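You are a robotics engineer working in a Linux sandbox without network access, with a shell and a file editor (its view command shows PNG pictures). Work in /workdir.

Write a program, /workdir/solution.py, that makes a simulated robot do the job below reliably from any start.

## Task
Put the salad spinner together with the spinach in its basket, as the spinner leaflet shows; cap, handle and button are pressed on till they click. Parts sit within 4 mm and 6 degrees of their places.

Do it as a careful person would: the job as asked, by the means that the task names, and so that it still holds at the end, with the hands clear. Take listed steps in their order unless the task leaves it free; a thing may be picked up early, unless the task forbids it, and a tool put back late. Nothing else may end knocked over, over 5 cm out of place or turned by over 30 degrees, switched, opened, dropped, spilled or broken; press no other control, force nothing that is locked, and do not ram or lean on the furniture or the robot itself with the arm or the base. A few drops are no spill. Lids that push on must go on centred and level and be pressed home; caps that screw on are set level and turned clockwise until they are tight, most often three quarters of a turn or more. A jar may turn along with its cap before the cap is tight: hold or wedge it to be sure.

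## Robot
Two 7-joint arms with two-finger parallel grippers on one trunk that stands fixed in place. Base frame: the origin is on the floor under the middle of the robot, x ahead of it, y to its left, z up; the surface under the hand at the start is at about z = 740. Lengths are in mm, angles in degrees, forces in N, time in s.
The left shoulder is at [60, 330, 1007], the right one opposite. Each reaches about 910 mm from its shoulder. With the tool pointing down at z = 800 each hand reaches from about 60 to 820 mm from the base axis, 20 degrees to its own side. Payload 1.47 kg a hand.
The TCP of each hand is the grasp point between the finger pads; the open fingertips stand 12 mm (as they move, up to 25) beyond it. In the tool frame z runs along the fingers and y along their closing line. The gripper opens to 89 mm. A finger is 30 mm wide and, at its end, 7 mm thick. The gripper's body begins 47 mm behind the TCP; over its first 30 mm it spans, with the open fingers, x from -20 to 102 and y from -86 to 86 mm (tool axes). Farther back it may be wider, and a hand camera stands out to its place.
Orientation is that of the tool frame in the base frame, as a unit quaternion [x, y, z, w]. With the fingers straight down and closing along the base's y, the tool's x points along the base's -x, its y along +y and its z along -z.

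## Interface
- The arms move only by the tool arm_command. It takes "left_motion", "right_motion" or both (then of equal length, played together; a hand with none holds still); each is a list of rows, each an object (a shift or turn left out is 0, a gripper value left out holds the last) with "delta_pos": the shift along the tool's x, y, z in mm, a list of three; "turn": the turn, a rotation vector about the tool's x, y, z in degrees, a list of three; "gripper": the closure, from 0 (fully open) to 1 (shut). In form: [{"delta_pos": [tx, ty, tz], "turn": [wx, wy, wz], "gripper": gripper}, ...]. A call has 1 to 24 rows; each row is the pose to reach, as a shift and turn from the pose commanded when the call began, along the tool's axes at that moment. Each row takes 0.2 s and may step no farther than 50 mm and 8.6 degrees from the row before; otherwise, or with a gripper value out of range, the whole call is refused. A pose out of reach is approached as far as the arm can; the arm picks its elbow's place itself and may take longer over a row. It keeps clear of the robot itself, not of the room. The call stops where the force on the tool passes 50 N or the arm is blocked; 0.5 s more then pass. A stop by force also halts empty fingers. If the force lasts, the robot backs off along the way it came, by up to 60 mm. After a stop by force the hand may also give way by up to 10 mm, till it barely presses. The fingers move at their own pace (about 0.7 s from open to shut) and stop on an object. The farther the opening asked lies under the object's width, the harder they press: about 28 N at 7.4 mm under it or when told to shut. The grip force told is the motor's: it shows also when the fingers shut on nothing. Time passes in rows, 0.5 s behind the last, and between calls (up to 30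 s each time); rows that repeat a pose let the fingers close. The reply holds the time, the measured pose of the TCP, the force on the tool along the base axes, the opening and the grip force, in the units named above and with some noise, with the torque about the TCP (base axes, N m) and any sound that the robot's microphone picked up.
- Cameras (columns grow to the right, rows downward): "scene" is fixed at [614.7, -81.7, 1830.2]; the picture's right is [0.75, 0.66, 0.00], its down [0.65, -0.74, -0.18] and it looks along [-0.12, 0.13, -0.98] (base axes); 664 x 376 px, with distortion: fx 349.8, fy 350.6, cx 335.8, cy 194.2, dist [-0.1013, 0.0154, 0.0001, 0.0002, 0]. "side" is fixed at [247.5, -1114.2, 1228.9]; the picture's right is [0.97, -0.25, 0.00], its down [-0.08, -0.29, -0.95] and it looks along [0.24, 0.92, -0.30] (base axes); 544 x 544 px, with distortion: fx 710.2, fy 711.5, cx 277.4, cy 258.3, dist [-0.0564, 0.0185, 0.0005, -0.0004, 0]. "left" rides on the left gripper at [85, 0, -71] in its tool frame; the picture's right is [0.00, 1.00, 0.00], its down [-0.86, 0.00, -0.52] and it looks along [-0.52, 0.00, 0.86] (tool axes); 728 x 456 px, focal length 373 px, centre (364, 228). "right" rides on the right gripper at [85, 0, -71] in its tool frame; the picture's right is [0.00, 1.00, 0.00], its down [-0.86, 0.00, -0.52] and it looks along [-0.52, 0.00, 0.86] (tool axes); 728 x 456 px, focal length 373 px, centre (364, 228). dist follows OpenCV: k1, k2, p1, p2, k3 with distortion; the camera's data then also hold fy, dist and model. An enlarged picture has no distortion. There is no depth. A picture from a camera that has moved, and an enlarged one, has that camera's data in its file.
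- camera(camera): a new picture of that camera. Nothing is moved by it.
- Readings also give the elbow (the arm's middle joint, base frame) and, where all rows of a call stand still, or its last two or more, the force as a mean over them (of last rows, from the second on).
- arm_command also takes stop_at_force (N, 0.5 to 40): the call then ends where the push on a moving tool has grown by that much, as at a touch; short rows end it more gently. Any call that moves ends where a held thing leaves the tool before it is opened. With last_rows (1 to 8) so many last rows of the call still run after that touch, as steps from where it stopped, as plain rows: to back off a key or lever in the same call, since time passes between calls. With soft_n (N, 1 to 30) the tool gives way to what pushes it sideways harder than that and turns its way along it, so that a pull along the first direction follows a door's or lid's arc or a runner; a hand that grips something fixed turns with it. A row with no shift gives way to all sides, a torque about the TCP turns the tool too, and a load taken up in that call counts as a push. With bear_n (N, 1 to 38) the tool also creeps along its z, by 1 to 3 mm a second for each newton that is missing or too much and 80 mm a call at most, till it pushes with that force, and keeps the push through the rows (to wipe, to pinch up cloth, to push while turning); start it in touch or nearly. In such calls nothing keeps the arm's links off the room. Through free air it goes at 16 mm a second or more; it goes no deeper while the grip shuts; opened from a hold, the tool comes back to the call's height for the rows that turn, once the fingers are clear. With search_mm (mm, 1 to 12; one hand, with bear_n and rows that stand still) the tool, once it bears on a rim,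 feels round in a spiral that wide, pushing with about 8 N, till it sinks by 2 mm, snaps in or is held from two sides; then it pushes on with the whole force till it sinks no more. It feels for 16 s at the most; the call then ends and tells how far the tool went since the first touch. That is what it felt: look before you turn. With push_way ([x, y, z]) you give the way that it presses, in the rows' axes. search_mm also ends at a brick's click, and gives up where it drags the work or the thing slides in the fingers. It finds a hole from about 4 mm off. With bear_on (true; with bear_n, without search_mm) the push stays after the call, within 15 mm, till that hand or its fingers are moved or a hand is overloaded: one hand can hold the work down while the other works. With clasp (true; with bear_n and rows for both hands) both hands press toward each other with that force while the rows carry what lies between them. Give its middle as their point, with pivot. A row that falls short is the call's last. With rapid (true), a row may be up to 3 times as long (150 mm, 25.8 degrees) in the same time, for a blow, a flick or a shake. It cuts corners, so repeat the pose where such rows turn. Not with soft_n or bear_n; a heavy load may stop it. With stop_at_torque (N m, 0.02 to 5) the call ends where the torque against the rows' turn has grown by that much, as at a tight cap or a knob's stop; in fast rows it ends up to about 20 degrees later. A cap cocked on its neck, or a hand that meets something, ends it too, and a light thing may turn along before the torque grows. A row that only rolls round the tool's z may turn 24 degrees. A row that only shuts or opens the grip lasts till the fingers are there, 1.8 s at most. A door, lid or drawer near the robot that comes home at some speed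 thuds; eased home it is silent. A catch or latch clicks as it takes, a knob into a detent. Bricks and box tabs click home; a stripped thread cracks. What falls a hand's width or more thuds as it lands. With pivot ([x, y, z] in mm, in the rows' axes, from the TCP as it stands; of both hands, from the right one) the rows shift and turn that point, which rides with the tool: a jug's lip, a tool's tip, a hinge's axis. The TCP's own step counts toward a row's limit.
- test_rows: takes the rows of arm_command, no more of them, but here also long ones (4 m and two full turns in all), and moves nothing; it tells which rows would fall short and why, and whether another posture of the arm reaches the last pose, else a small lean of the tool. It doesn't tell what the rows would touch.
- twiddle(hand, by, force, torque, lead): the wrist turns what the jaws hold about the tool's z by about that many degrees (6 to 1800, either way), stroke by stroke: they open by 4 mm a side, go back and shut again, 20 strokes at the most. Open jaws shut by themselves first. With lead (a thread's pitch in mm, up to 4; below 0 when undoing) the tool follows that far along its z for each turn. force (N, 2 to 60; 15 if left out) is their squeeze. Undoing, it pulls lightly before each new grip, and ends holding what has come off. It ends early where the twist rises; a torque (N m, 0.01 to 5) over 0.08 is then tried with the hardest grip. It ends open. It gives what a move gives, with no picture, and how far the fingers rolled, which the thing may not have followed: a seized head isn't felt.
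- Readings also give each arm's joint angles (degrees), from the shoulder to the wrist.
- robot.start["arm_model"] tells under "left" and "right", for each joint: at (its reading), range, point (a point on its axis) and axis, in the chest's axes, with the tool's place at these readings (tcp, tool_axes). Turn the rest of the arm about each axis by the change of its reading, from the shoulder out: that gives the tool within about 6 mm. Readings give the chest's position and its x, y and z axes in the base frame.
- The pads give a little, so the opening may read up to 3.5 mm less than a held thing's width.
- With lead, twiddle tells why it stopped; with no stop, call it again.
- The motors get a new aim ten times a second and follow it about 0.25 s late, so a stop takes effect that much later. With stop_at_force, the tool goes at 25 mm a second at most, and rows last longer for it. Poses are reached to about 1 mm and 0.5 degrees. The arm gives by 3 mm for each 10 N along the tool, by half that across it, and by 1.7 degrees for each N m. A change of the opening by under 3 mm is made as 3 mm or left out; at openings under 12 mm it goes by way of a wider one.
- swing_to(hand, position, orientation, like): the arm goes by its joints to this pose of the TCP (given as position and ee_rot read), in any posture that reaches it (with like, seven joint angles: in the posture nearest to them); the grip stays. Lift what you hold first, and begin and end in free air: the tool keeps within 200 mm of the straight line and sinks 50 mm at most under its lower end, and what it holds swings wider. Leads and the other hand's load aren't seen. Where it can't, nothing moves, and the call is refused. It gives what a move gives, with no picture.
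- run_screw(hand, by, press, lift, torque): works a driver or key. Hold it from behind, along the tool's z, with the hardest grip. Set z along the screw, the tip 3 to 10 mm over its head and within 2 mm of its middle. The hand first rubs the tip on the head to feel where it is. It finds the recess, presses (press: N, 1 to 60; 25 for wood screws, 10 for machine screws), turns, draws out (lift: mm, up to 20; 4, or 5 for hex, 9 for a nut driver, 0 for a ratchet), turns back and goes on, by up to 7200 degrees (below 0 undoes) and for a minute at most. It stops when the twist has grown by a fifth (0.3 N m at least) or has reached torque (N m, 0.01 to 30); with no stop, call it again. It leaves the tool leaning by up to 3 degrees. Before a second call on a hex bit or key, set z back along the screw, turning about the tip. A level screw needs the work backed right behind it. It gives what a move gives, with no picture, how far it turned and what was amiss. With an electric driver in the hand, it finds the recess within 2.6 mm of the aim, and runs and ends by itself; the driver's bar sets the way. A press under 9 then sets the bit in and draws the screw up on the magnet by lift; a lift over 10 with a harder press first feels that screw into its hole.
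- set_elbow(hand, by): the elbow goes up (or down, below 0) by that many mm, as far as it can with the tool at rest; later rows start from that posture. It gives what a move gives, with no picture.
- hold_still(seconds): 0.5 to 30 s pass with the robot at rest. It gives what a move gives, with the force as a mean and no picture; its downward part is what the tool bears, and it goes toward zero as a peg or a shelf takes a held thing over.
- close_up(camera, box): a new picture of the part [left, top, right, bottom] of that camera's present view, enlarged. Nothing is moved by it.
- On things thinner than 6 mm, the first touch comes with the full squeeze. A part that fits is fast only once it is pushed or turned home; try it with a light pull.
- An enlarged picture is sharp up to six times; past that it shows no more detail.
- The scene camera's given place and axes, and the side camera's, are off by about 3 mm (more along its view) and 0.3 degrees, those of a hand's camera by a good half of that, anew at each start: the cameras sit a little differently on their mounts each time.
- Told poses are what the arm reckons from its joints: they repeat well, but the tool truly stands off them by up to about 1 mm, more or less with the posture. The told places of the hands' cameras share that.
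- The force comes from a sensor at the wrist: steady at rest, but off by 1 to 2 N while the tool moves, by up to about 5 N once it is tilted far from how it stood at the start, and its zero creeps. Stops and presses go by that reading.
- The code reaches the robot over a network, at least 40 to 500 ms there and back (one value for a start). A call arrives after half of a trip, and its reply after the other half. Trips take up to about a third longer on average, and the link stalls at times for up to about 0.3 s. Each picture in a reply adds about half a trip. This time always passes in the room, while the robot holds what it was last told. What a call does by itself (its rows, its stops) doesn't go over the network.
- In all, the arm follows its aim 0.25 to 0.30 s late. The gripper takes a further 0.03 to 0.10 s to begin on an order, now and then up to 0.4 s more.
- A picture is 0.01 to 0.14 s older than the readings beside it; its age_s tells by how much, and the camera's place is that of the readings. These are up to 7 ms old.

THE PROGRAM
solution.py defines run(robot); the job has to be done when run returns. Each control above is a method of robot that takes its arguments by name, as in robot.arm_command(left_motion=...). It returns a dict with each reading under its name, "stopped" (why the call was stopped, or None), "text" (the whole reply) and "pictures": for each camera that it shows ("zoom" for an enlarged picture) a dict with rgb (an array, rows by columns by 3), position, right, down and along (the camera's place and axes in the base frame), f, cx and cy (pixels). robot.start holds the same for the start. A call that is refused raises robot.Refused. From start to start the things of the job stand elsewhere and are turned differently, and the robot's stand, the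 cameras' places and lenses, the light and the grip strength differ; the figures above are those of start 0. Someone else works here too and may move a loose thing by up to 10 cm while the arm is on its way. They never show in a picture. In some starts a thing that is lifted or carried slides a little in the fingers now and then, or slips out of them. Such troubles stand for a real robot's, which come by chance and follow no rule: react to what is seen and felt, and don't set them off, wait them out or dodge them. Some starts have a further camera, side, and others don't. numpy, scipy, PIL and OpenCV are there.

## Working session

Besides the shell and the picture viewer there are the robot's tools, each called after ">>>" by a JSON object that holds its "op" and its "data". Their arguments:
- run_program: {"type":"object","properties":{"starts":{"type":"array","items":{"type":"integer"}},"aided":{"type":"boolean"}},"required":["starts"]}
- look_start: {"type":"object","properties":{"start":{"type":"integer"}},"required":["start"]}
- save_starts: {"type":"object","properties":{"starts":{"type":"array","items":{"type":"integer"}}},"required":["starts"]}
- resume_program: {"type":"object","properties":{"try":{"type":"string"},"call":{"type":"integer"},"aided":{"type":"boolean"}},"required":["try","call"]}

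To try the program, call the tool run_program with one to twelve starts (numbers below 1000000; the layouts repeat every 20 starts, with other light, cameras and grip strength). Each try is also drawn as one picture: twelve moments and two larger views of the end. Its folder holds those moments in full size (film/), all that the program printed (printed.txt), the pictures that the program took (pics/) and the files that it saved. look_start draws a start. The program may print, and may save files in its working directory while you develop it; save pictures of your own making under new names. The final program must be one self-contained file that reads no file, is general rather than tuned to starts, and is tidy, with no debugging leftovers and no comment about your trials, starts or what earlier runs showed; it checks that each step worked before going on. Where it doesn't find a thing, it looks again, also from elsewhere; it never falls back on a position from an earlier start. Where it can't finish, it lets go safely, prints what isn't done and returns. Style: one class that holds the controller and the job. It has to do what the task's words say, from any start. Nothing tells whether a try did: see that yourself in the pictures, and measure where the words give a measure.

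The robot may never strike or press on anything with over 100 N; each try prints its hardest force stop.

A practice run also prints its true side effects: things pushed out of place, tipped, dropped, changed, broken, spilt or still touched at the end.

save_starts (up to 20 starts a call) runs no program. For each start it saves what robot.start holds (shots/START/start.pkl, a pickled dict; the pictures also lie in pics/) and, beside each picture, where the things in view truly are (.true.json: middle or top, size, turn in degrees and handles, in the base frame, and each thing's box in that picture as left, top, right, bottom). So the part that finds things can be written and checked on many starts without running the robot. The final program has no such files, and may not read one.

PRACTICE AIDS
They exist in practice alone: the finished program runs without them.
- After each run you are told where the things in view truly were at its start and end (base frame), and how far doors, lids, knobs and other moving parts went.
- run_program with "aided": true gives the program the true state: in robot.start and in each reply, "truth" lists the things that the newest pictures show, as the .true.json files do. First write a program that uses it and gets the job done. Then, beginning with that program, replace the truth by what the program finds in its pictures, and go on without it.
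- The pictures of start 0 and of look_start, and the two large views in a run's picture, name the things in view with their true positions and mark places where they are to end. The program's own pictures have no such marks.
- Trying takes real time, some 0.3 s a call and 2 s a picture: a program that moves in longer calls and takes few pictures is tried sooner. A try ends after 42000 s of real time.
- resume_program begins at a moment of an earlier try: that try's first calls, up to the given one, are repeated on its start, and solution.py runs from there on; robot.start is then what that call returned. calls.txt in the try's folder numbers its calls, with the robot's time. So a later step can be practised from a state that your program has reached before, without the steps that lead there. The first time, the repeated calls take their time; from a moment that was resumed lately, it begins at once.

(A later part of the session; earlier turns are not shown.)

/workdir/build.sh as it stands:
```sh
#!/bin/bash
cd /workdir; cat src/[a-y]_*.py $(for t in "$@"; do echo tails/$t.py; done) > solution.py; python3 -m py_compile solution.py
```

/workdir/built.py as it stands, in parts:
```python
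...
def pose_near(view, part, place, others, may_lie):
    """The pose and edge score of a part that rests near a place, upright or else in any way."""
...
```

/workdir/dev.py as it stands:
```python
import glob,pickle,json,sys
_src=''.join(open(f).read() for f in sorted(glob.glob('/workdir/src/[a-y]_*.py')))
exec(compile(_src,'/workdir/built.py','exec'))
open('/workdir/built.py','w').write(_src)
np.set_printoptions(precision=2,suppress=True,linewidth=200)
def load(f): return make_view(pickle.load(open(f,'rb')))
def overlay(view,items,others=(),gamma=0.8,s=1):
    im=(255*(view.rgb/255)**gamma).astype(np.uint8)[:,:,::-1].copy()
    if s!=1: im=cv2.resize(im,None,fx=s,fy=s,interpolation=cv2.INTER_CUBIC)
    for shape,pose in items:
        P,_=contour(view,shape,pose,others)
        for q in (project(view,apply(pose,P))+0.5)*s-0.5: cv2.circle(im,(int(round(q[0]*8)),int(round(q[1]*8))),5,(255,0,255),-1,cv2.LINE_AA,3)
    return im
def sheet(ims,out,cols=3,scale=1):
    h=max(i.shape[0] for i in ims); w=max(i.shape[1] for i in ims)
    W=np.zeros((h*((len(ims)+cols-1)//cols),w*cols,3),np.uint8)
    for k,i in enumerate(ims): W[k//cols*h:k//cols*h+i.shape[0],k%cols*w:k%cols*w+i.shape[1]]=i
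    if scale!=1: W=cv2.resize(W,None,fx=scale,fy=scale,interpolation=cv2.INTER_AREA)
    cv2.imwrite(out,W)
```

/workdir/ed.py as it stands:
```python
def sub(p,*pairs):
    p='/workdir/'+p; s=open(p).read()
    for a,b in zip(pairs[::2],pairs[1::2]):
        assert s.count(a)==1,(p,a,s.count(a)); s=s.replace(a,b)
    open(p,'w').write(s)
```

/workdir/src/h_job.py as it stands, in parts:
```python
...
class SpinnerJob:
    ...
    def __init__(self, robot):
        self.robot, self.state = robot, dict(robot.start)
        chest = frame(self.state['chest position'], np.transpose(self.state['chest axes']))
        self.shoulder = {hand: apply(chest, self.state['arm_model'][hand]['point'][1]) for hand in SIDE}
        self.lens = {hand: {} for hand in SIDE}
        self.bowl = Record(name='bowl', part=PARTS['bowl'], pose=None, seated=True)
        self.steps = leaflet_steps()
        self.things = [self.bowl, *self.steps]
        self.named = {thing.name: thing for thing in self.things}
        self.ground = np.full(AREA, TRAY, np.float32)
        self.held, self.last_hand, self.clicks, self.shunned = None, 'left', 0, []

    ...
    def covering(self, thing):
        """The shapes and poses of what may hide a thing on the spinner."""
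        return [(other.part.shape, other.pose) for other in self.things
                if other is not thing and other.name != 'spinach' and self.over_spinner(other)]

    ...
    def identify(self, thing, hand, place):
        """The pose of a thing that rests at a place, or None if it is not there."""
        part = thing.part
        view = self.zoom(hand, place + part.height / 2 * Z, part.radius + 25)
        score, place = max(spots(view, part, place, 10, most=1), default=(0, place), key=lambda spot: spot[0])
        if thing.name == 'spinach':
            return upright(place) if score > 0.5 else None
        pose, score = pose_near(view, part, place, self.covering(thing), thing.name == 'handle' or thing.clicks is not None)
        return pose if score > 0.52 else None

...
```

```bash
cd /workdir && cat src/a_geometry.py src/b_shapes.py src/c_parts.py src/g_plan.py
```

```text
import re
from types import SimpleNamespace as Record

import cv2
import numpy as np
from scipy import ndimage
from scipy.spatial.transform import Rotation

# ------------------------------------------------------------------ geometry

X, Y, Z = np.eye(3)


def unit(v):
    return v / np.maximum(np.linalg.norm(v, axis=-1, keepdims=True), 1e-12)


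def turn(vector):
    """Rotation matrix of a rotation vector in degrees."""
    return Rotation.from_rotvec(vector, degrees=True).as_matrix()


def turn_of(matrix):
    return Rotation.from_matrix(matrix[:3, :3]).as_rotvec(degrees=True)


def frame(place=(0, 0, 0), axes=np.eye(3)):
    pose = np.eye(4)
    pose[:3, :3], pose[:3, 3] = axes, place
    return pose


def upright(place, yaw=0.0):
    return frame(place, turn(yaw * Z))


def inverse(pose):
    return frame(-pose[:3, :3].T @ pose[:3, 3], pose[:3, :3].T)


def apply(pose, points):
    return np.asarray(points, float) @ pose[:3, :3].T + pose[:3, 3]


def shifted(pose, by):
    return frame(pose[:3, 3] + by, pose[:3, :3])


def bearing(v):
    return np.degrees(np.arctan2(v[1], v[0]))


def heading(angle):
    return np.array([np.cos(np.radians(angle)), np.sin(np.radians(angle)), 0.0])


def wrap(angle, period=360.0):
    return (angle + period / 2) % period - period / 2


def lean(pose):
    """Angle between a thing's own axis and the vertical."""
    return np.degrees(np.arccos(np.clip(pose[2, 2], -1, 1)))


def apart(a, b):
    """Level distance between two poses."""
    return np.linalg.norm(a[:2, 3] - b[:2, 3])


# -------------------------------------------------------------- shape models

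GRAIN = 0.25


def ring(sides, start=0.0):
    return np.array([heading(start + 360 * i / sides)[:2] for i in range(sides)])


def cogs(teeth, root, tip_width, root_width):
    """Outline of a gear of tip radius 1 that has a tooth on its x axis."""
    tooth = np.array([[root, -root_width], [1, -tip_width], [1, tip_width], [root, root_width]])
    return np.vstack([tooth @ turn(360 * i / teeth * Z)[:2, :2].T for i in range(teeth)])


SQUARE = ring(4, 45) * np.sqrt(2)


def loft(profile, outline=ring(48), at=(0, 0), spacing=0.6, solid=True):
    """A body swept from an outline, scaled by a profile of (radius, height) that runs up its outside.

    It holds points along all edges of its mesh with the normals of the two faces that meet there,
    and a raster of its section for tests of what it hides."""
    profile, centre = np.array(profile, float), np.array([*at, 0.0])
    grid = np.dstack([profile[:, :1] * outline[:, 0], profile[:, :1] * outline[:, 1],
                      np.repeat(profile[:, 1:], len(outline), 1)])
    beside = np.roll(grid, -1, 1)
    normals = unit(np.cross(beside[1:] - grid[:-1], grid[1:] - beside[:-1]))
    edges = [(grid[1:-1], beside[1:-1], normals[:-1], normals[1:]),
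             (grid[:-1], grid[1:], np.roll(normals, 1, 1), normals)]
    start, end, one, other = (np.vstack([e[k].reshape(-1, 3) for e in edges]) for k in range(4))
    count = np.ceil(np.linalg.norm(end - start, axis=1) / spacing).astype(int)
    edge = np.repeat(np.arange(len(count)), count)
    share = np.concatenate([(np.arange(n) + 0.5) / max(n, 1) for n in count])[:, None]
    floor = profile[:, 1].min()
    corners = np.round((profile - [0, floor]) / GRAIN).astype(np.int32)
    section = cv2.fillPoly(np.zeros(corners.max(0)[::-1] + 2, np.uint8), [corners], int(solid))
    dense = np.vstack([np.linspace(a, b, 12) for a, b in zip(outline, np.roll(outline, -1, 0))])
    return Record(points=start[edge] + share * (end - start)[edge] + centre, along=unit(end - start)[edge],
                  one=one[edge], other=other[edge], centre=centre, floor=floor,
                  section=cv2.erode(section, np.ones((3, 3), np.uint8)) > 0,
                  angles=np.arctan2(dense[:, 1], dense[:, 0]), radii=np.linalg.norm(dense, axis=1))


def inside(body, points):
    local = points - body.centre
    row = np.round((local[..., 2] - body.floor) / GRAIN).astype(int)
    reach = np.hypot(local[..., 0], local[..., 1])
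    near = (row >= 0) & (row < body.section.shape[0]) & (reach < body.section.shape[1] * GRAIN * body.radii.max())
    scale = np.interp(np.arctan2(local[near][:, 1], local[near][:, 0]), body.angles, body.radii, period=2 * np.pi)
    column = np.minimum(np.round(reach[near] / scale / GRAIN).astype(int), body.section.shape[1] - 1)
    near[near] = body.section[row[near], column]
    return near


def fingertip(opening):
    """How far the fingertips stand beyond the TCP."""
    return np.sqrt(55.0 ** 2 - (opening / 2 - 9) ** 2) - 30.0


def finger_boxes(opening):
    """The finger on the tool's +y side as boxes (low corner, high corner)."""
    half, tip = opening / 2, fingertip(opening)
    return np.array([[[-15.5, half, tip - 40], [15.5, half + 6.5, tip]],
                     [[-9, half + 6, tip - 55], [9, half + 14, tip - 8]],
                     [[-14, half + 1, tip - 75], [14, half + 17, tip - 40]]])


def hidden(view, points, bodies):
    """Which points the given (shape, pose) pairs or the fingers hide from a view."""
    steps = np.concatenate([np.arange(0.8, 20, 0.8), np.arange(20, 130, 1.8)])
    rays = points[:, None] + unit(view.origin - points)[:, None] * steps[:, None]
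    covered = np.zeros(len(points), bool)
    for shape, pose in bodies:
        local = apply(inverse(pose), rays)
        for body in shape:
            covered |= inside(body, local).any(1)
    return covered | behind_fingers(view, points)


def behind_fingers(view, points, margin=1.2):
    covered = np.zeros(points.shape[:-1], bool)
    if view.tool is None:
        return covered
    eye = apply(inverse(view.tool), view.origin)
    way = apply(inverse(view.tool), points) - eye + 1e-6
    for box in finger_boxes(view.opening):
        for side in (1, -1):
            low, high = np.sort(box * [1, side, 1], 0)
            a, b = (low - margin - eye) / way, (high + margin - eye) / way
            enter, leave = np.minimum(a, b).max(-1), np.maximum(a, b).min(-1)
            covered |= (enter < leave) & (enter < 1) & (leave > 0)
    return covered


def contour(view, shape, pose, others=(), most=500):
    """The points of a shape's outlines and creases that a view shows, and their directions."""
    eye = apply(inverse(pose), view.origin)
    points, along = [], []
    for body in shape:
        sight = unit(eye - body.points)
        a, b = (sight * body.one).sum(1), (sight * body.other).sum(1)
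        sharp = (body.one * body.other).sum(1) < 0.78
        keep = ((a * b < 0) | (sharp & (a > 0) & (b > 0))) & (np.abs((sight * body.along).sum(1)) < 0.97)
        points.append(body.points[keep])
        along.append(body.along[keep])
    points, along = np.vstack(points), np.vstack(along)
    shown = np.flatnonzero(in_picture(view, project(view, apply(pose, points)), 6))
    shown = shown[np.linspace(0, len(shown) - 1, min(len(shown), most)).astype(int)]
    shown = shown[~hidden(view, apply(pose, points[shown]), [(shape, pose), *others])]
    return points[shown], along[shown]
# ---------------------------------------------------------------- the parts

def rounded(radius, top, fillet):
    """Profile of a rounded upper edge and of the top behind it."""
    return [*((radius + fillet * (np.cos(a) - 1), top + fillet * (np.sin(a) - 1))
              for a in np.linspace(0, np.pi / 2, 5)), (0, top)]


def toothed(teeth, tip, root, height):
    return loft([(0, 0), (tip, 0), (tip, height), (0, height)], cogs(teeth, root / tip, 0.9 / tip, 1.9 / tip))


def part(colour, hull, body, key=(), pitch=0, period=0):
    """colour and hull (corners of the outer profile) serve to spot it. body is its main piece, which repeats
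    every pitch degrees; key holds the pieces that tell its turn, which repeats every period degrees."""
    points = np.vstack([piece.points for piece in (*body, *key)])
    return Record(colour=colour, hull=np.array(hull, float), body=body, key=list(key), shape=[*body, *key],
                  pitch=pitch, period=period, radius=np.hypot(*points.T[:2]).max(), height=points[:, 2].max(),
                  cloud=points[np.unique(np.round(points / 1.5), axis=0, return_index=True)[1]])


FINE = ring(96)
SOCKET, AXLE, CRANK = -50.0, 42.0, 21.0

PARTS = {
    'bowl': part('white', [(16, 4), (16, 8)], [
        loft([(0, 4), (16, 4), (16, 8), (5, 8), (5, 18.8), (1.5, 24), (0, 24)]),
        loft([(86, 94.5), (86, 95), (83.5, 95), (83.5, 94.5)], FINE)]),
    'basket': part('green', [(58, 0), (74, 72)], [
        loft([(5.7, 0), (58, 0), (73, 66), (74, 72), (71, 72), (55.5, 3), (10.5, 3), (10.5, 14.3), (5.7, 14.3),
              (5.7, 0)], FINE)]),
    'spinach': part('leaf', [(20, 8), (20, 30), (12, 40)], [loft([(0, 0), (14, 0), (20, 6), *rounded(20, 40, 8)])]),
    'disc': part('white', [(75, 6), (75, 8)], [
        loft([(0, 0), (67.4, 0), (69.3, 4), (69.3, 6), (75, 6), (75, 8), (12, 8), (12, 18), (7, 18), (7, 22),
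              (6, 23), (0, 23)], FINE)], [
        loft([(4, 23), (4, 39), (2, 43), (0, 43)], SQUARE)], period=90),
    'lid': part('green', [(89, 6), (89, 10)], [
        loft([(7.8, 6), (79, 0), (81, 4), (81, 6), (89, 6), (89, 9), (88, 10), (7.8, 10), (7.8, 6)], FINE)], [
        loft([(16.5, 10), (14.5, 10), (14.5, 25.2), (13.7, 26), (9.5, 26), (9.5, 10)], at=(SOCKET, 0)),
        loft([(7, 10), (5, 10), (5, 24), (3.5, 24), (3.5, 30.5), (2, 33), (0, 33)], at=(AXLE, 0))], period=360),
    'gear': part('orange', [(12, 0), (12, 16)], [toothed(12, 13, 10.4, 16)], [
        loft([(6.5, 16), (4.45, 16), (4.45, 0)], SQUARE, solid=False)], pitch=30, period=90),
    'wheel': part('white', [(29.5, 13)], [
        toothed(30, 30.7, 28.1, 13), loft([(7.5, 13), (5.5, 13), (5.5, 0)], solid=False)], [
        loft([(5.5, 13), (3.5, 13), (3.5, 24.4), (2, 27), (0, 27)], at=(CRANK, 0))], pitch=12, period=360),
    'cap': part('black', [(9.5, 0), (9.5, 14)], [loft([(0, 0), (9.5, 0), *rounded(9.5, 15, 2)])]),
    'handle': part('green', [(14, 6), (14, 18)], [
        loft([(0, 0), (9, 0), (9, 18.6), (11.5, 22.8), *rounded(11.5, 36, 4)])]),
    'button': part('red', [(9, 0), (13, 20), (13, 28)], [
        loft([(0, 0), (7, 0), (9, 2.7), (9, 20), (13, 20), *rounded(13, 30, 2.7)])]),
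}
BOWL_FROM_ASIDE = part('white', [], [
    loft([(0, 0), (62, 0), (73, 10), (80, 32), (86, 95), (83.5, 95), (83.5, 94.5)], FINE, solid=False)])


# ------------------------------------------------------------------ the plan

TABLE, TRAY, RIM, LID_YAW = 740.0, 744.0, 752.0, -90.0
PITCHES = (0, 12, -12, 24, -24)


def step(name, base, seat, width, low, middle, at=0.0, every=15, pitches=PITCHES, mark=None, click=False):
    """A part and its seat in the frame of the part that carries it; mark is what shows that seat.

    The fingers take it where it is so wide, so far out along its x, between the heights low and middle
    and above; they may come at a yaw of every so many degrees and at the given pitches."""
    return Record(name=name, part=PARTS[name], base=base, seat=np.array(seat, float), width=width, low=low,
                  middle=middle, at=at, every=every, pitches=pitches, mark=mark, click=click,
                  pose=None, seated=False, clicks=None)


def leaflet_steps():
    shaft = part('white', [], PARTS['disc'].key, pitch=90, period=90)
    teeth, pin = part('white', [], PARTS['wheel'].body, pitch=12, period=12), part('white', [], PARTS['wheel'].key)
    socket, axle = (part('green', [], [piece]) for piece in PARTS['lid'].key)
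    return [
        step('basket', 'bowl', (0, 0, 8), 21, 3.8, 10, pitches=[0]),
        *(step('spinach', 'basket', (31.5, 0, 8), 40, 7.5, 20, pitches=(*PITCHES, 34, -34)) for _ in range(3)),
        step('disc', 'basket', (0, 0, 66), 8, 25, 32, every=90),
        step('lid', 'disc', (0, 0, 15), 29, 11.5, 19, at=SOCKET, every=180),
        step('gear', 'disc', (0, 0, 25), 24, 1.5, 9, mark=shaft),
        step('wheel', 'lid', (AXLE, 0, 10), 7, 14, 20, at=CRANK, mark=axle),
        step('cap', 'wheel', (0, 0, 15), 19, 1.5, 9, mark=teeth, click=True),
        step('handle', 'wheel', (CRANK, 0, 14), 23, 17.5, 27.5, mark=pin, click=True),
        step('button', 'lid', (SOCKET, 0, 12), 26, 16.5, 24, mark=socket, click=True)]


def grips(thing):
    """The ways to hold a part, as (pitch, tool pose in the part's frame). No pad reaches below thing.low."""
    room = thing.middle - thing.low
    tipped = round(lean(thing.pose)) * (lean(thing.pose) > 30)
    for pitch in sorted({side * tipped + pitch for pitch in thing.pitches for side in (1, -1)}):
        c, s, _ = np.abs(heading(pitch))
        deep = min(room / (c + s), 7.5 if c > s else thing.width / 2 - 2.5)
        aside = np.sign(pitch) * np.clip(15.5 - (room - deep * c) / (s + 1e-9), 0, 13)
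        for yaw in range(0, 360, thing.every):
            axes = pointing(yaw + 90, pitch)
            yield pitch, frame([thing.at, 0, thing.middle] + axes @ [aside, 0, deep - fingertip(thing.width)], axes)


def resting(part, place, tilt, yaw):
    """The pose of a part that rests with its middle over a place, tilted towards a yaw."""
    axes = turn(yaw * Z) @ turn(tilt * Y)
    depth = -((part.cloud - part.height / 2 * Z) @ axes[2]).min()
    return frame(place + depth * Z - axes @ (part.height / 2 * Z), axes)


def tumbled(part, place):
    """The ways in which a part may lie at a place when it does not stand upright."""
    def height(tilt):
        return apply(resting(part, place, tilt, 0), part.height / 2 * Z)[2]

    tilts = [8, 16, 24, 32, 40] if part.radius > 15 else [15, 30, min(range(72, 92, 2), key=height)]
    return [resting(part, place, tilt, yaw) for tilt in tilts for yaw in range(0, 360, 15 if tilt > 20 else 30)]


def pose_near(view, part, place, others, may_lie):
    """The pose and edge score of a part that rests near a place, upright or else in any way."""
    fits = [measure(view, part, [upright(place)], lattice(np.zeros(3), 4, 1),
                    [2, 2, 1, 0.3, 0.3, 5 * bool(part.period)], others, turn_known=False)]
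    if may_lie or fits[0][1] < 0.52:
        fits.append(measure(view, part, tumbled(part, place), lattice(np.zeros(3), 6, 1), [2, 2, 2, 3, 3, 8], others,
                            turn_known=False))
    return max(fits, key=lambda found: found[1])


def level(pose, height, yaw, period):
    """A pose set upright at a height, with that of its like turns which is nearest to a yaw."""
    return upright([*pose[:2, 3], height], yaw + (wrap(bearing(pose[:3, 0]) - yaw, period) if period else 0))


def middle_of(thing):
    return apply(thing.pose, thing.part.height / 2 * Z)


CELL, AREA = 2.0, np.array([600, 900])


def cells(points):
    """Where points fall in a map of heights that covers the table."""
    return tuple(np.clip(np.round(points[..., :2] / CELL + [0, AREA[1] / 2]).astype(int), 0, AREA - 1).T)


def widened(heights, margin):
    size = 2 * round(margin / CELL) + 1
    return cv2.dilate(heights, cv2.getStructuringElement(cv2.MORPH_ELLIPSE, (size, size)))


def sunk(heights, points):
    """How deep the deepest of some points lies in a map of heights."""
    return (heights[cells(points)] - points[:, 2]).max()
```

```bash
cd /workdir && cat src/d_vision.py src/e_search.py src/f_arm.py
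```

```text
# -------------------------------------------------------------------- vision

LENS = frame([85, 0, -71], turn(-31.1 * Y) @ turn(90 * Z))
LENS_SLANT, FOCAL, PICTURE = 31.1, 373.4, np.array([728, 456])


def make_view(picture, tool, opening, mount=LENS, balance=np.ones(3)):
    """A hand camera's picture with the hand's state; balance corrects its colours."""
    camera = tool @ mount
    return Record(rgb=np.float32(picture['rgb'][..., :3] * balance), axes=camera[:3, :3].T, origin=camera[:3, 3],
                  tool=tool, opening=opening, focal=picture['f'],
                  centre=np.array([picture['cx'], picture['cy']]) - 0.5, cache={})


def project(view, points):
    local = (points - view.origin) @ view.axes.T
    return local[..., :2] / np.maximum(local[..., 2:], 1.0) * view.focal + view.centre


def in_picture(view, pixels, border=1):
    rows, columns = view.rgb.shape[:2]
    return ((pixels >= border) & (pixels <= [columns - 1 - border, rows - 1 - border])).all(-1)


def pixels_per_mm(view, point):
    return view.focal / max((point - view.origin) @ view.axes[2], 1.0)


def sample(image, pixels):
    """Bilinear samples of an image at pixels of any shape."""
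    flat = pixels.reshape(-1, 2).astype(np.float32)
    padded = np.resize(flat, (-(-len(flat) // 1024), 1024, 2)) if len(flat) else np.zeros((1, 1024, 2), np.float32)
    values = cv2.remap(image, padded, None, cv2.INTER_LINEAR, borderMode=cv2.BORDER_REPLICATE)
    return values.reshape(-1, *image.shape[2:])[:len(flat)].reshape(*pixels.shape[:-1], *image.shape[2:])


def smooth(view, blur):
    """The picture, blurred, on a scale that gives edges in the shade their due."""
    return cv2.GaussianBlur(16 * np.sqrt(view.rgb + 8), (0, 0), blur)


def tensor(view, blur):
    """Products of the colour gradients: xx, xy, yy."""
    blur = 1.25 ** round(np.log(max(blur, 1.0)) / np.log(1.25))
    if blur not in view.cache:
        gy, gx = np.gradient(smooth(view, blur) * blur, axis=(0, 1))
        view.cache[blur] = np.dstack([(gx * gx).sum(2), (gx * gy).sum(2), (gy * gy).sum(2)]).astype(np.float32)
    return view.cache[blur]


def edge_normals(view, points, along):
    way = unit(project(view, points + 0.1 * along) - project(view, points))
    return np.stack([-way[..., 1], way[..., 0]], -1)


def edge_score(view, points, along, blur, faint=2.0):
    """How well the picture's edges run along the given ones (about -1 to 1), averaged over the last axis."""
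    pixels, n = project(view, points), edge_normals(view, points, along)
    t = sample(tensor(view, blur), pixels)
    total = t[..., 0] + t[..., 2]
    across = t[..., 0] * n[..., 0] ** 2 + 2 * t[..., 1] * n[..., 0] * n[..., 1] + t[..., 2] * n[..., 1] ** 2
    strength = np.sqrt(total) / (np.sqrt(total) + faint)
    score = strength * (2 * (across / (total + 1e-6)) ** 2 - 0.75) / 1.25
    return np.where(in_picture(view, pixels), score, 0).mean(-1)


def nearest_edges(view, image, pixels, normals, reach):
    """Offset along each normal to the clearest edge within reach, and that edge's strength."""
    offsets = np.arange(-np.ceil(reach) - 2, np.ceil(reach) + 3)
    line = pixels[:, None] + normals[:, None] * offsets[:, None]
    side = 1.5 * normals[:, None, ::-1] * [1, -1]
    colours = (sample(image, line - side) + sample(image, line) + sample(image, line + side)) / 3
    slope = np.linalg.norm(colours[:, 2:] - colours[:, :-2], axis=2) / 2
    before, middle, after = slope[:, :-2], slope[:, 1:-1], slope[:, 2:]
    crest = (middle >= before) & (middle > after) & in_picture(view, line[:, 2:-2])
    merit = crest * np.sqrt(middle) * np.exp(-0.7 * (offsets[2:-2] / reach) ** 2)
    row, best = np.arange(len(pixels)), merit.argmax(1)
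    a, b, c = before[row, best], middle[row, best], after[row, best]
    fraction = np.clip(0.5 * (a - c) / np.minimum(a - 2 * b + c, -1e-6), -0.5, 0.5)
    return offsets[2:-2][best] + fraction, b * crest[row, best]


def nudged(pose, change, axes):
    """A pose shifted along and turned about the given axes, at its own origin."""
    return frame(pose[:3, 3] + axes @ change[:3], turn(axes @ change[3:]) @ pose[:3, :3])


def fit(view, shape, guess, spread, others=(), axes=np.eye(3), reach=2.0):
    """Fit a shape to the edges in a view.

    spread: how far the guess may be off (three shifts, three turns, in the given axes);
    reach: how far from the guess, in mm, edges are sought."""
    spread, image, change = np.maximum(np.array(spread, float), 1e-3), smooth(view, 1.0), np.zeros(6)
    for narrowing in (1, 0.7, 0.45, 0.3, 0.2, 0.12):
        pose = nudged(guess, change, axes)
        points, along = contour(view, shape, pose, others)
        if len(points) < 12:
            break
        world = apply(pose, points)
        pixels, normals = project(view, world), edge_normals(view, world, along @ pose[:3, :3].T)
        span = max(2.5, reach * narrowing * pixels_per_mm(view, world.mean(0)))
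        gaps, strength = nearest_edges(view, image, pixels, normals, span)
        probes = [apply(nudged(guess, change + 0.01 * step, axes), points) for step in np.eye(6)]
        slopes = np.stack([((project(view, p) - pixels) * normals).sum(1) / 0.01 for p in probes], 1)
        trust = np.clip((strength - 0.5) / 2.0, 0, 1) * 150 / max(len(points), 150) / span ** 2
        step = np.zeros(6)
        for cut in (1.5, 1.0, 0.7, 0.7):
            weight = trust * np.clip(1 - ((gaps - slopes @ step) / (cut * span)) ** 2, 0, 1) ** 2
            normal = slopes.T @ (slopes * weight[:, None]) + np.diag(spread ** -2)
            step = np.linalg.solve(normal, slopes.T @ (weight * gaps) - change / spread ** 2)
        change += step
    return nudged(guess, change, axes)


def agreement(view, shape, pose, others=(), shifts=np.zeros((1, 3)), blur=0.2):
    """The edge score of a shape at a pose, for each of some shifts; blur in mm. Short outlines count less."""
    points, along = contour(view, shape, pose, others, most=160)
    if len(points) < 12:
        return np.zeros(len(shifts))
    world = apply(pose, points)
    blur *= pixels_per_mm(view, world.mean(0))
    return edge_score(view, world + shifts[:, None], along @ pose[:3, :3].T, blur) * min(1, len(points) / 45)


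def tint(view, colour):
    """How much of a colour each pixel has; a part of that colour stands out by about 1."""
    if colour not in view.cache:
        r, g, b = cv2.split(cv2.GaussianBlur(view.rgb, (0, 0), 0.8))
        green = np.clip((g - np.maximum(0.9 * r, b)) / (g + 15) / 0.25, 0, 1)
        view.cache[colour] = np.float32({
            'green': lambda: green * np.clip((g - 30) / 50, 0, 1),
            'leaf': lambda: green * np.clip((190 - g) / 70, 0, 1),
            'red': lambda: np.clip(((r - np.maximum(g, b)) / (r + 15) - 0.3) / 0.2, 0, 1),
            'orange': lambda: np.clip((np.minimum(r - g, 0.8 * (g - b) * r / (g + 15)) / (r + 15) - 0.1) / 0.2, 0, 1.5),
            'black': lambda: np.clip((135 - view.rgb.max(2)) / 50, 0, 1) * (1 - green),
            'white': lambda: np.minimum(np.minimum(r, g), b) / 25,
        }[colour]())
    return view.cache[colour]


def stand_out(view, part, feet):
    """How well the part's outline, standing at each of these places, parts its colour from the rest."""
    ways = ring(20)
    sight = feet + part.hull[-1, 1] * Z - view.origin
    slant = sight[:, :2] @ ways.T / -sight[:, 2:]
    radius, height = np.moveaxis(part.hull[(part.hull[:, 0] + slant[..., None] * part.hull[:, 1]).argmax(2)], 2, 0)
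    margin = 2.0 + 0.04 * part.hull[:, 0].max()
    levels, seen = [], True
    for offset in (-margin, margin):
        points = feet[:, None] + np.dstack([(radius + offset)[..., None] * ways, height])
        pixels = project(view, points)
        levels.append(sample(tint(view, part.colour), pixels))
        seen = seen & (sample(clear_of_fingers(view), pixels) > 0.5) & in_picture(view, pixels)
    return (np.clip(levels[0] - levels[1], -1, 1) * seen).sum(1) / np.maximum(seen.sum(1), 15)


def clear_of_fingers(view):
    if 'clear' not in view.cache:
        mask = np.ones(view.rgb.shape[:2], np.float32)
        for low, high in finger_boxes(view.opening):
            corners = np.stack(np.meshgrid(*zip(low - 1.5, high + 1.5)), -1).reshape(-1, 3)
            for side in (1, -1):
                pixels = project(view, apply(view.tool, corners * [1, side, 1]))
                cv2.fillConvexPoly(mask, cv2.convexHull(pixels.astype(np.int32)), 0)
        view.cache['clear'] = mask
    return view.cache['clear']


def spots(view, part, centre, reach, most=4):
    """The likeliest places of a part within reach of a centre, as (score, place), best first."""
    step = 1.5 + part.hull[:, 0].max() / 30
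    feet = lattice(centre, reach, step)
    pixels = project(view, feet + part.hull[-1, 1] * Z)
    feet = feet[in_picture(view, pixels)]
    found = []
    scores = stand_out(view, part, feet) if len(feet) else []
    while len(found) < most and len(feet):
        near = lattice(feet[scores.argmax()], step, step / 4)
        fine = stand_out(view, part, near)
        weight = np.exp((fine - fine.max()) / 0.02)
        found.append((fine.max(), weight @ near / weight.sum()))
        others = np.linalg.norm(feet - found[-1][1], axis=1) > 1.5 * part.hull[:, 0].max()
        feet, scores = feet[others], scores[others]
    return sorted(found, key=lambda spot: -spot[0])


def spinach_bearings(view, basket):
    """Where spinach hides the rings and spokes of the basket's floor, as bearings from its hub."""
    patch, angles = lattice(np.zeros(3), 14, 0.6), np.arange(0, 360, 5)
    offsets = np.array([36 * heading(angle) + patch[np.linalg.norm(patch, axis=1) < 14] for angle in angles])
    points, outward, image = basket[:3, 3] + 3 * Z + offsets, unit(offsets), smooth(view, 1.0)[..., 2]
    a, b = (sample(image, project(view, points + 0.4 * way)) - sample(image, project(view, points - 0.4 * way))
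            for way in (outward, np.cross(Z, outward)))
    order = (np.hypot(a, b) * np.cos(4 * np.arctan2(a, b))).sum(1) / (np.hypot(a, b).sum(1) + 1e-6)
    order = ndimage.gaussian_filter1d(order, 3.5, mode='wrap')
    return angles[(order < 0.19) & (order == ndimage.minimum_filter1d(order, 15, mode='wrap'))].tolist()


def lattice(centre, reach, step, axes=np.eye(3)[:2]):
    line = np.arange(-round(reach / step), round(reach / step) + 1) * step
    return centre + np.stack(np.meshgrid(*[line] * len(axes)), -1).reshape(-1, len(axes)) @ axes


def colour_balance(view):
    """Gains that make the palest things in a view, short of glare, neutral."""
    pixels = view.rgb[(view.rgb.max(2) < 250) & (clear_of_fingers(view) > 0)]
    paleness = pixels.min(1)
    pale = np.median(pixels[paleness >= np.percentile(paleness, 88)], 0)
    return np.clip(pale.mean() / pale, 0.75, 1.3)


FINGER_EDGES = np.array([[[11, 0, -1.55], [-10, 0, -1.55]], [[-14.4, 0, -7], [-14.4, 0, -30]],
                         [[15.2, 6.2, -1.8], [15.2, 3.6, -1.8]], [[15.2, 7.4, -16], [15.2, 7.4, -4]]])


def camera_mount(view):
    """Where a camera truly sits on its hand, from where it sees the outlines of the dark fingers."""
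    ends = FINGER_EDGES + [0, view.opening / 2, fingertip(view.opening)]
    ends = apply(view.tool, np.vstack([ends, ends[:, ::-1] * [1, -1, 1]]))
    points = np.linspace(ends[:, 0], ends[:, 1], 16, axis=1).reshape(-1, 3)
    normals = edge_normals(view, points, np.repeat(unit(ends[:, 1] - ends[:, 0]), 16, 0))
    shift = np.zeros(3)
    for spacing in (0.7, 0.2, 0.05):
        light = cv2.GaussianBlur(view.rgb.mean(2), (0, 0), 0.8 + spacing)
        shifts = lattice(shift, 7 * spacing, spacing, view.axes * [[1], [1], [2.3]])
        pixels = project(view, points - shifts[:, None])
        contrast = sample(light, pixels + normals) - sample(light, pixels - normals)
        shift = shifts[np.sqrt(np.maximum(contrast, 0)).mean(1).argmax()]
    return LENS @ frame(view.axes @ shift)


def best_shift(view, shape, poses, shifts, others=(), blur=0.6):
    """Of some poses, each under some shifts, the one that best agrees with the view."""
    scores = np.array([agreement(view, shape, pose, others, shifts, blur) for pose in poses])
    pose, shift = np.unravel_index(scores.argmax(), scores.shape)
    return shifted(poses[pose], shifts[shift])


def spun(pose, angles):
    return [pose @ upright(np.zeros(3), angle) for angle in angles]


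def measure(view, part, guesses, shifts, spread, others=(), axes=np.eye(3), turn_known=True):
    """A part's pose and its edge score. The search starts from each guess under each shift."""
    if not turn_known and part.pitch:
        guesses = [pose for guess in guesses for pose in spun(guess, np.arange(0, part.pitch, part.pitch / 6))]
    shape = part.shape if turn_known else part.body
    pose = best_shift(view, shape, guesses, shifts, others)
    if part.key and not turn_known:
        pose = fit(view, shape, pose, spread, others, axes)
        turns = spun(pose, np.arange(0, part.period, part.pitch or 3))
        pose = best_shift(view, part.key, turns, np.zeros((1, 3)), [*others, (part.body, pose)], blur=0.4)
    pose = fit(view, part.shape, pose, spread, others, axes)
    return pose, agreement(view, part.shape, pose, others)[0]


# ------------------------------------------------------------ arms and hands

SIDE = {'left': 1, 'right': -1}
OTHER = {'left': 'right', 'right': 'left'}
WIDEST = 88.8
PLAIN_POSTURE = [20, -25, 0, 130, 0, 70, 0]
OUT_OF_REACH = 'out of reach'


def pointing(yaw, pitch=0.0):
    """Tool axes: fingers down and camera opposite the yaw, then pitched towards the camera's side."""
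    return turn(yaw * Z) @ np.diag([-1.0, 1.0, -1.0]) @ turn(pitch * Y)


def looking(target, distance, yaw, slant):
    """The tool pose whose camera has the target in its middle, slanted so far from the vertical."""
    axes = pointing(yaw, LENS_SLANT - slant)
    return frame(target - axes @ apply(LENS, distance * Z), axes)


def hand_boxes(opening):
    """The half of a hand on the tool's +y side as boxes (low corner, high corner)."""
    knuckle = 53 + 0.42 * opening
    return np.vstack([finger_boxes(opening), [
        [[-14, 0, -43], [14, knuckle - 11, -34]], [[-14, 0, -75], [14, knuckle, -43]],
        [[-23, 0, -150], [23, 53, -46]], [[-45, 0, -290], [45, 45, -130]],
        [[72, 0, -104], [112, 24, -63]], [[0, 0, -150], [80, 12, -90]], [[-56, 0, -122], [0, 24, -80]]]])


def hand_points(opening):
    """Points all over a hand's surface, in the tool frame."""
    points = []
    for low, high in hand_boxes(opening):
        counts = np.ceil((high - low) / (3 if high[2] > -20 else 7)).astype(int)
        index = np.indices(counts + 1).reshape(3, -1).T
        points.append((low + index / counts * (high - low))[((index == 0) | (index == counts)).any(1)])
    return np.vstack([half * [1, side, 1] for half in points for side in (1, -1)])


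def posture(shoulder, place, along):
    """With the TCP at a place and the fingers along a direction: how far the arm is stretched, where the
    tool's x points when the last joint is in the middle of its range, and how far the wrist is bent."""
    line = place - 247 * along - shoulder
    across = line - (line @ along) * along
    line = line - 76 * unit(across)
    stretch = np.linalg.norm(line)
    bend = np.degrees(np.arccos(np.clip((stretch ** 2 + 351 ** 2 - 298 ** 2) / (702 * stretch), -1, 1))) + 13
    forearm = turn(bend * unit(np.cross(Z, line))) @ unit(line)
    return stretch, unit(forearm - (forearm @ along) * along), np.degrees(np.arccos(forearm @ along))


def wrist_roll(shoulder, pose):
    middle = posture(shoulder, pose[:3, 3], pose[:3, 2])[1]
    return np.degrees(np.arctan2(-middle @ pose[:3, 1], middle @ pose[:3, 0]))


def rolled(shoulder, place, along, roll):
    middle = posture(shoulder, place, along)[1]
    return frame(place, np.stack([middle, np.cross(along, middle), along], 1) @ turn(roll * Z))


def strain(shoulder, pose):
    """How awkward a pose is for an arm: 0 if it is easy, 100 or more if it is not to be had."""
    stretch, _, bend = posture(shoulder, pose[:3, 3], pose[:3, 2])
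    return (np.interp(stretch, [150, 190, 590, 634, 640], [100, 0, 0, 5, 100])
            + np.interp(abs(wrist_roll(shoulder, pose)), [135, 162, 170], [0, 3, 100])
            + np.interp(bend, [6, 12, 22], [100, 10, 0]))


def gap(a, b):
    """Distance and angle between two poses."""
    return np.linalg.norm((b - a)[:3, 3]), np.linalg.norm(turn_of(inverse(a) @ b))


def between(a, b, share):
    return frame(a[:3, 3] + share * (b - a)[:3, 3], a[:3, :3] @ turn(share * turn_of(inverse(a) @ b)))


def ramped(poses, slope=2.0):
    """A level path, raised so that it never sinks and climbs no steeper than a slope."""
    places = np.array([pose[:3, 3] for pose in poses])
    distances = np.linalg.norm(places[:, None, :2] - places[:, :2], axis=2)
    heights = np.maximum.accumulate((places[:, 2] - slope * distances).max(1))
    return [shifted(pose, (height - pose[2, 3]) * Z) for pose, height in zip(poses, heights)]


def in_steps(poses, shift, angle=7.5):
    """The path through some poses, cut into equal steps no longer than shift and angle."""
    length = np.cumsum([0] + [1e-6 + max(np.divide(gap(a, b), (shift, angle))) for a, b in zip(poses, poses[1:])])
    count = int(np.ceil(length[-1]))
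    marks = np.interp(np.arange(1, count + 1) / count * length[-1], length, np.arange(len(poses)) * (1 - 1e-9))
    return [between(poses[int(m)], poses[int(m) + 1], m % 1) for m in marks]
```

```bash
cd /workdir && cat tails/log.py tails/drop.py lg.sh rv.py ed.py; ls runs
```

```text
# ---- development logging
import pickle,sys,time,traceback
np.set_printoptions(precision=1,suppress=True,linewidth=200)
_L=open('log.txt','w',buffering=1); _D=Record(k=0,truth=[],job=None,calls=0)
def log(*a): _print(*a,file=_L)
_print=print
def print(*a): _print(*a); log('PRINT',*a)
def _kind(part): return 'bowl' if part is BOWL_FROM_ASIDE else [k for k,p in PARTS.items() if p is part or any(part.shape[0] is b for b in p.shape)][0]
def _err(kind,pose):
    h=PARTS[kind].height; c=apply(pose,h/2*Z); T=[t for t in _D.truth if t['name'].endswith(kind)]
    if not T: return 'at %s lean %.1f yaw %.1f'%(pose[:3,3],lean(pose),bearing(pose[:3,0]))
    t=min(T,key=lambda t:np.linalg.norm(t['centre']-c)); p=PARTS[kind].period
    if kind=='bowl': c=apply(pose,47.5*Z)
    return 'z %.1f err %s yaw %.1f lean %.1f/%s true %s'%(pose[2,3],c-t['centre'],wrap(bearing(pose[:3,0])-t['yaw'],p) if p else 0,lean(pose),t['tilt'],t['centre'])
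def _caller(n=2): return sys._getframe(n).f_code.co_name
_measure=measure
def measure(view,part,*a,**k):
    pose,s=_measure(view,part,*a,**k)
    log('  MEASURE',_caller(),_caller(3),_kind(part),'#%d'%view.k,'score %.2f'%s,_err(_kind(part),pose))
    pickle.dump((_kind(part),pose,a,{q:v for q,v in k.items()}) if 0 else (_kind(part),pose),open('v%03d.fit'%view.k,'wb'))
    return pose,s
_spots=spots
def spots(view,part,centre,reach,most=4):
    r=_spots(view,part,centre,reach,most)
    log('  SPOTS',_caller(),_kind(part),'#%d'%view.k,reach,*['%.2f@%d,%d'%(s,*p[:2]) for s,p in r[:5]], _err('spinach',upright(r[0][1])) if r and part is PARTS['spinach'] and most==1 else '')
    return r
_make_view=make_view
def make_view(picture,tool,opening,**k):
    v=_make_view(picture,tool,opening,**k); _D.k+=1; v.k=_D.k
    j=_D.job
    pickle.dump(dict(picture,rgb=cv2.imencode('.jpg',picture['rgb'],[cv2.IMWRITE_JPEG_QUALITY,98,cv2.IMWRITE_JPEG_SAMPLING_FACTOR,cv2.IMWRITE_JPEG_SAMPLING_FACTOR_444])[1],tool=tool,opening=opening,lens=k,truth=_D.truth,
        poses=[(t.name,t.pose,t.seated) for t in j.things],why=(_caller(3),_caller(4))),open('v%03d.pkl'%v.k,'wb'))
    return v
class _Robot:
    def __init__(s,r): s.r=r; s.start=r.start; s.Refused=r.Refused
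    def __getattr__(s,n):
        f=getattr(s.r,n)
        def call(**k):
            r=f(**k); _D.calls+=1
            if r.get('truth'): _D.truth=r['truth']
            if n=='arm_command':
                h=[q for q in k if q.endswith('_motion')][0][:-7]; rows=k[h+'_motion']
                extra=['TOUCH' if 'as much as was asked' in l else l[:300] for l in r['text'].split('\n') if not l.startswith(('left_','right_','time','chest','left joints','right joints'))]
                st=[x.name for x in traceback.extract_stack()[-7:-2] if x.name not in('follow','persist','run','move','assemble','cross')]
                T=frame(r[h+'_position'],Rotation.from_quat(r[h+'_ee_rot']).as_matrix())
                log(_D.calls,'%.0fs'%r['time'],h[0],'/'.join(st),len(rows),np.array(r[h+'_position']),'yaw %.0f lean %.0f'%(wrap(bearing(T[:3,1])-90),180-lean(T)),'F',np.array(r[h+'_contact_force']),'o',r[h+'_opening'],r[h+'_grip_force'],'J',*np.round(r[h+'_joint angles']).astype(int).tolist(),*['%s=%s'%(q,v) for q,v in k.items() if q in('bear_n','search_mm')],extra or '')
            elif n=='swing_to': log(_D.calls,'SWING',k['hand'],r[k['hand']+'_joint angles'],r['stopped'])
            return r
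        return call
def _wrap(name,after):
    f=getattr(SpinnerJob,name)
    def g(self,*a,**k):
        r=f(self,*a,**k); after(self,r,*a,**k); return r
    g.__code__=g.__code__.replace(co_name='run'); setattr(SpinnerJob,name,g)
_wrap('sight_seat',lambda s,r,hand,t: log('  SEAT',t.name,'#%d'%_D.k,r,_err(t.base,s.named[t.base].pose)))
_wrap('confirm',lambda s,r,hand,t: log('DONE' if t.seated else 'NOTDONE',r,t.name,_err(t.name,t.pose)))
_sb=spinach_bearings
def spinach_bearings(view,b):
    r=_sb(view,b); log('  BEARINGS','#%d'%view.k,[int(a) for a in r],[(round(bearing(np.array(t['centre'])-b[:3,3]))%360,t['centre'][2],t['tilt']) for t in _D.truth if 'spinach' in t['name']]); return r
def run(robot):
    _D.job=j=SpinnerJob(_Robot(robot)); t0=time.process_time()
    try: j.run()
    except Exception: print(traceback.format_exc()[-900:])
    log('cpu',time.process_time()-t0,'calls',_D.calls)

# ---- development: drops made on purpose, to practise the recovery
DROPS={'basket':1,'disc':1,'lid':1,'gear':1,'wheel':1,'cap':1,'handle':1,'button':1,'spinach':1}
SKIP_SPINACH=2
_follow=SpinnerJob.follow; _run=run
def follow(self,hand,path,pace,**o):
    t=self.load(hand)
    if t and pace==25 and DROPS.get(t.name,0)>0 and gap(self.tool(hand),path[-1])[0]>100:
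        DROPS[t.name]-=1
        path=in_steps([self.tool(hand),*path],pace)[:24]; k=_D.rng.integers(max(1,len(path)//4),len(path))
        rows=[{'delta_pos':s[:3,3].tolist(),'turn':turn_of(s).tolist()} for s in [inverse(self.tool(hand))@p for p in path[:k+2]]]
        for r in rows[k:]: r['gripper']=1-(t.width+12)/WIDEST
        at=(path[k]@inverse(self.held.grip))[:3,3]
        self.command(hand,rows); self.robot.hold_still(seconds=2)
        self.robot.camera(camera='scene')
        T=[q for q in _D.truth if q['name'].endswith(t.name)]
        log('DROP',t.name,'row',k,len(path),'from',at,'r %.0f'%np.linalg.norm((at-self.bowl.pose[:3,3])[:2]),[(q['centre'],'tilt',q['tilt'],'r %.0f'%np.linalg.norm((q['centre']-self.bowl.pose[:3,3])[:2])) for q in T])
        self.check_hold()
    return _follow(self,hand,path,pace,**o)
SpinnerJob.follow=follow
def run(robot):
    _D.job=j=SpinnerJob(_Robot(robot)); _D.rng=np.random.default_rng(int(robot.start['pictures']['scene']['rgb'].sum())); t0=time.process_time()
    _a=j.assemble; j.assemble=lambda t: None if any(t is s for s in j.steps[1:1+SKIP_SPINACH]) else _a(t)
    try: j.run()
    except Exception: print(traceback.format_exc()[-900:])
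    log('cpu',time.process_time()-t0,'calls',_D.calls)
#!/bin/bash
# lg.sh run from to : compact view of a log
sed -E 's/\["(left|right) joints allow[^"]*"(, )?\]?//; s/stopped in row ([0-9]+) \((left|right) hand\): the force on the tool.*/TOUCH/; s/ J( -?[0-9]+){6}/ J7/; s/  +/ /g' runs/$1*/log.txt | awk -v a=$2 -v b=$3 '/^[0-9]+ /{n=$1} n>=a && n<=b' | cut -c1-${4:-190}
from dev import *
def run_dir(r): return sorted(glob.glob(f'/workdir/runs/{r}*'))[0]
_M={}
def vload(r,k):
    d=pickle.load(open(f'{run_dir(r)}/v{k:03d}.pkl','rb')); d['rgb']=cv2.imdecode(d['rgb'],1)
    if 'shift' in d['lens']:
        for q in (2,4):
            e=pickle.load(open(f'{run_dir(r)}/v{q:03d}.pkl','rb'))
            if (e['lens']['shift']==d['lens']['shift']).all():
                if (r,q) not in _M: e['rgb']=cv2.imdecode(e['rgb'],1); _M[r,q]=camera_mount(make_view(e,e['tool'],e['opening']))
                d['lens']=dict(mount=_M[r,q],balance=d['lens']['balance']); break
    v=make_view(d,d['tool'],d['opening'],**d['lens']); v.truth=d['truth']; v.poses=d['poses']; v.why=d['why']; v.k=k
    try: v.fit=pickle.load(open(f'{run_dir(r)}/v{k:03d}.fit','rb'))
    except FileNotFoundError: v.fit=None
    return v
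def show(v,items=None):
    v2=Record(**vars(v)); v2.rgb=np.clip(v.rgb,0,255)
    im=overlay(v2,items if items is not None else [(PARTS[v.fit[0]].shape,v.fit[1])] if v.fit else [])
    cv2.putText(im,f'{v.k} {v.why}',(5,18),0,0.6,(255,0,255),2); return im
if __name__=='__main__':
    ims=[]; r=None
    for a in sys.argv[3:]:
        if ':' in a: r,a=a.split(':')
        ims.append(show(vload(r,int(a))))
    sheet(ims,'/workdir/v.png',int(sys.argv[1]),float(sys.argv[2]))
def sub(p,*pairs):
    p='/workdir/'+p; s=open(p).read()
    for a,b in zip(pairs[::2],pairs[1::2]):
        assert s.count(a)==1,(p,a,s.count(a)); s=s.replace(a,b)
    open(p,'w').write(s)
002_start0
003_start0
004_start0
005_start0
006_start0
007_start0
008_start19
009_start19
010_start2
011_start2
012_start2
013_start6
014_start10
015_start100
015_start101
015_start102
015_start103
015_start104
015_start105
015_start106
015_start107
015_start108
015_start109
015_start111
015_start117
016_start0
017_start0
018_start0
018_start3
019_start0
019_start3
020_start0
020_start3
021_start0
022_start0
023_start0
023_start1
023_start3
023_start4
024_start5
024_start7
024_start8
024_start9
```

```bash
cd /workdir && python3 - <<'E'
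from ed import sub
sub('src/h_job.py', "pose=None, seated=True)", "pose=None, seated=True, clicks=None)",
"""        pose, score = pose_near(view, part, place, self.covering(thing), thing.name == 'handle' or thing.clicks is not None)
""","""        may_lie = thing.name == 'handle' or thing.clicks is not None
        pose, score = pose_near(view, part, place, self.covering(thing), may_lie)
""")
E
./build.sh log && echo built
```

```text
built
```

>>> {"op": "run_program", "data": {"starts": [5], "aided": true}}

```text
start 5: the program ran to its end; ended at 694 s after 379 calls; force stops 0; side effects: none; picture: runs/025_start5/film.png
truly, at the start (base frame, mm): spinner bowl middle [643.0, 36.0, 788.0], turned -94.0 degrees; spinner basket middle [708.0, 248.0, 780.0], turned -91.0 degrees; bunch of fresh spinach middle [776.0, 363.0, 764.0], turned -133.0 degrees; bunch of fresh spinach middle [684.0, 375.0, 764.0], turned -31.0 degrees; bunch of fresh spinach middle [526.0, 204.0, 764.0], turned -87.0 degrees; drive disc middle [576.0, 354.0, 765.0], turned -91.0 degrees; spinner lid middle [701.0, -198.0, 760.0], turned -90.0 degrees; small gear middle [706.0, -322.0, 752.0], turned -80.0 degrees; crank wheel middle [528.0, -136.0, 757.0], turned 105.0 degrees; axle cap middle [576.0, -307.0, 751.0], turned -47.0 degrees; crank handle middle [536.0, -295.0, 755.0], turned 78.0 degrees; brake button middle [626.0, -317.0, 759.0], turned 115.0 degrees; grey tray middle [648.0, -240.0, 745.0], turned -90.0 degrees
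truly, at the end (base frame, mm): spinner bowl middle [643.0, 36.0, 788.0], turned -94.0 degrees; spinner basket middle [643.0, 37.0, 784.0], turned -90.0 degrees; bunch of fresh spinach middle [615.0, 56.0, 771.0], turned -147.0 degrees; bunch of fresh spinach middle [666.0, 56.0, 771.0], turned -60.0 degrees; bunch of fresh spinach middle [643.0, 4.0, 771.0], turned -105.0 degrees; drive disc middle [643.0, 37.0, 835.0], turned -89.0 degrees; spinner lid middle [642.0, 37.0, 846.0], turned -93.0 degrees; small gear middle [643.0, 37.0, 847.0], turned -89.0 degrees; crank wheel middle [640.0, -5.0, 853.0], turned -95.0 degrees; axle cap middle [640.0, -5.0, 861.0], turned 25.0 degrees; crank handle middle [639.0, -26.0, 871.0], turned 155.0 degrees; brake button middle [644.0, 87.0, 855.0], turned 142.0 degrees; grey tray middle [648.0, -240.0, 745.0], turned -90.0 degrees; grey tray middle [643.0, 301.0, 745.0], turned -91.0 degrees; spinner leaflet middle [949.0, -26.0, 873.0], turned -89.0 degrees
Trying again: the spinach is no longer where it was.
The salad spinner is together.
```

```bash
cd /workdir && ls runs | tail -3 && grep -E "^(DROP|DONE|NOTDONE|PRINT|cpu)|SEAT" runs/025*/log.txt | cut -c1-200
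```

```text
024_start8
024_start9
025_start5
DONE True basket z 748.0 err [-1.1 -0.1  0. ] yaw 0.0 lean 0.0/0 true [643.0, 37.0, 784.0]
DONE True spinach z 751.0 err [4.6 0.4 0. ] yaw 0.0 lean 0.0/0 true [643.0, 4.0, 771.0]
DONE True spinach z 751.0 err [7.4 1.  0. ] yaw 0.0 lean 0.0/0 true [643.0, 4.0, 771.0]
PRINT Trying again: the spinach is no longer where it was.
DONE True spinach z 751.0 err [7.4 1.  0. ] yaw 0.0 lean 0.0/0 true [643.0, 4.0, 771.0]
DONE True disc z 814.0 err [-1.1  0.5  0.5] yaw -0.9 lean 0.0/0 true [643.0, 37.0, 835.0]
DONE True lid z 829.0 err [ 0.4 -1.2 -0.5] yaw 0.4 lean 0.0/0 true [643.0, 37.0, 846.0]
  SEAT gear #69 True z 814.0 err [-0.1 -1.2  0.5] yaw 0.3 lean 0.0/0 true [643.0, 37.0, 835.0]
DONE True gear z 839.0 err [ 0.2 -1.2  0. ] yaw -0.6 lean 0.0/0 true [643.0, 37.0, 847.0]
  SEAT wheel #76 True z 829.0 err [ 0.6 -1.5 -0.5] yaw 0.2 lean 0.0/0 true [643.0, 37.0, 846.0]
DONE True wheel z 839.0 err [ 0.6 -1.  -0.5] yaw 0.2 lean 0.0/0 true [641.0, -5.0, 853.0]
  SEAT cap #83 True z 839.0 err [ 0.3 -0.7 -0.5] yaw 0.3 lean 0.0/0 true [641.0, -5.0, 853.0]
DONE True cap z 854.0 err [ 0.  -1.2 -0.5] yaw 0.0 lean 0.0/0 true [641.0, -5.0, 862.0]
  SEAT handle #90 True z 839.0 err [-0.   0.5 -0.5] yaw -0.1 lean 0.0/0 true [640.0, -5.0, 853.0]
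DONE True handle z 853.0 err [ 0.1 -0.3 -1. ] yaw 0.0 lean 0.0/0 true [638.0, -25.0, 872.0]
  SEAT button #97 True z 829.0 err [-0.2 -0.8 -0.5] yaw -0.1 lean 0.0/0 true [642.0, 37.0, 846.0]
DONE True button z 841.0 err [ 0.2 -1.   0. ] yaw 0.0 lean 0.0/0 true [645.0, 87.0, 856.0]
PRINT The salad spinner is together.
cpu 30.147694592 calls 379
```

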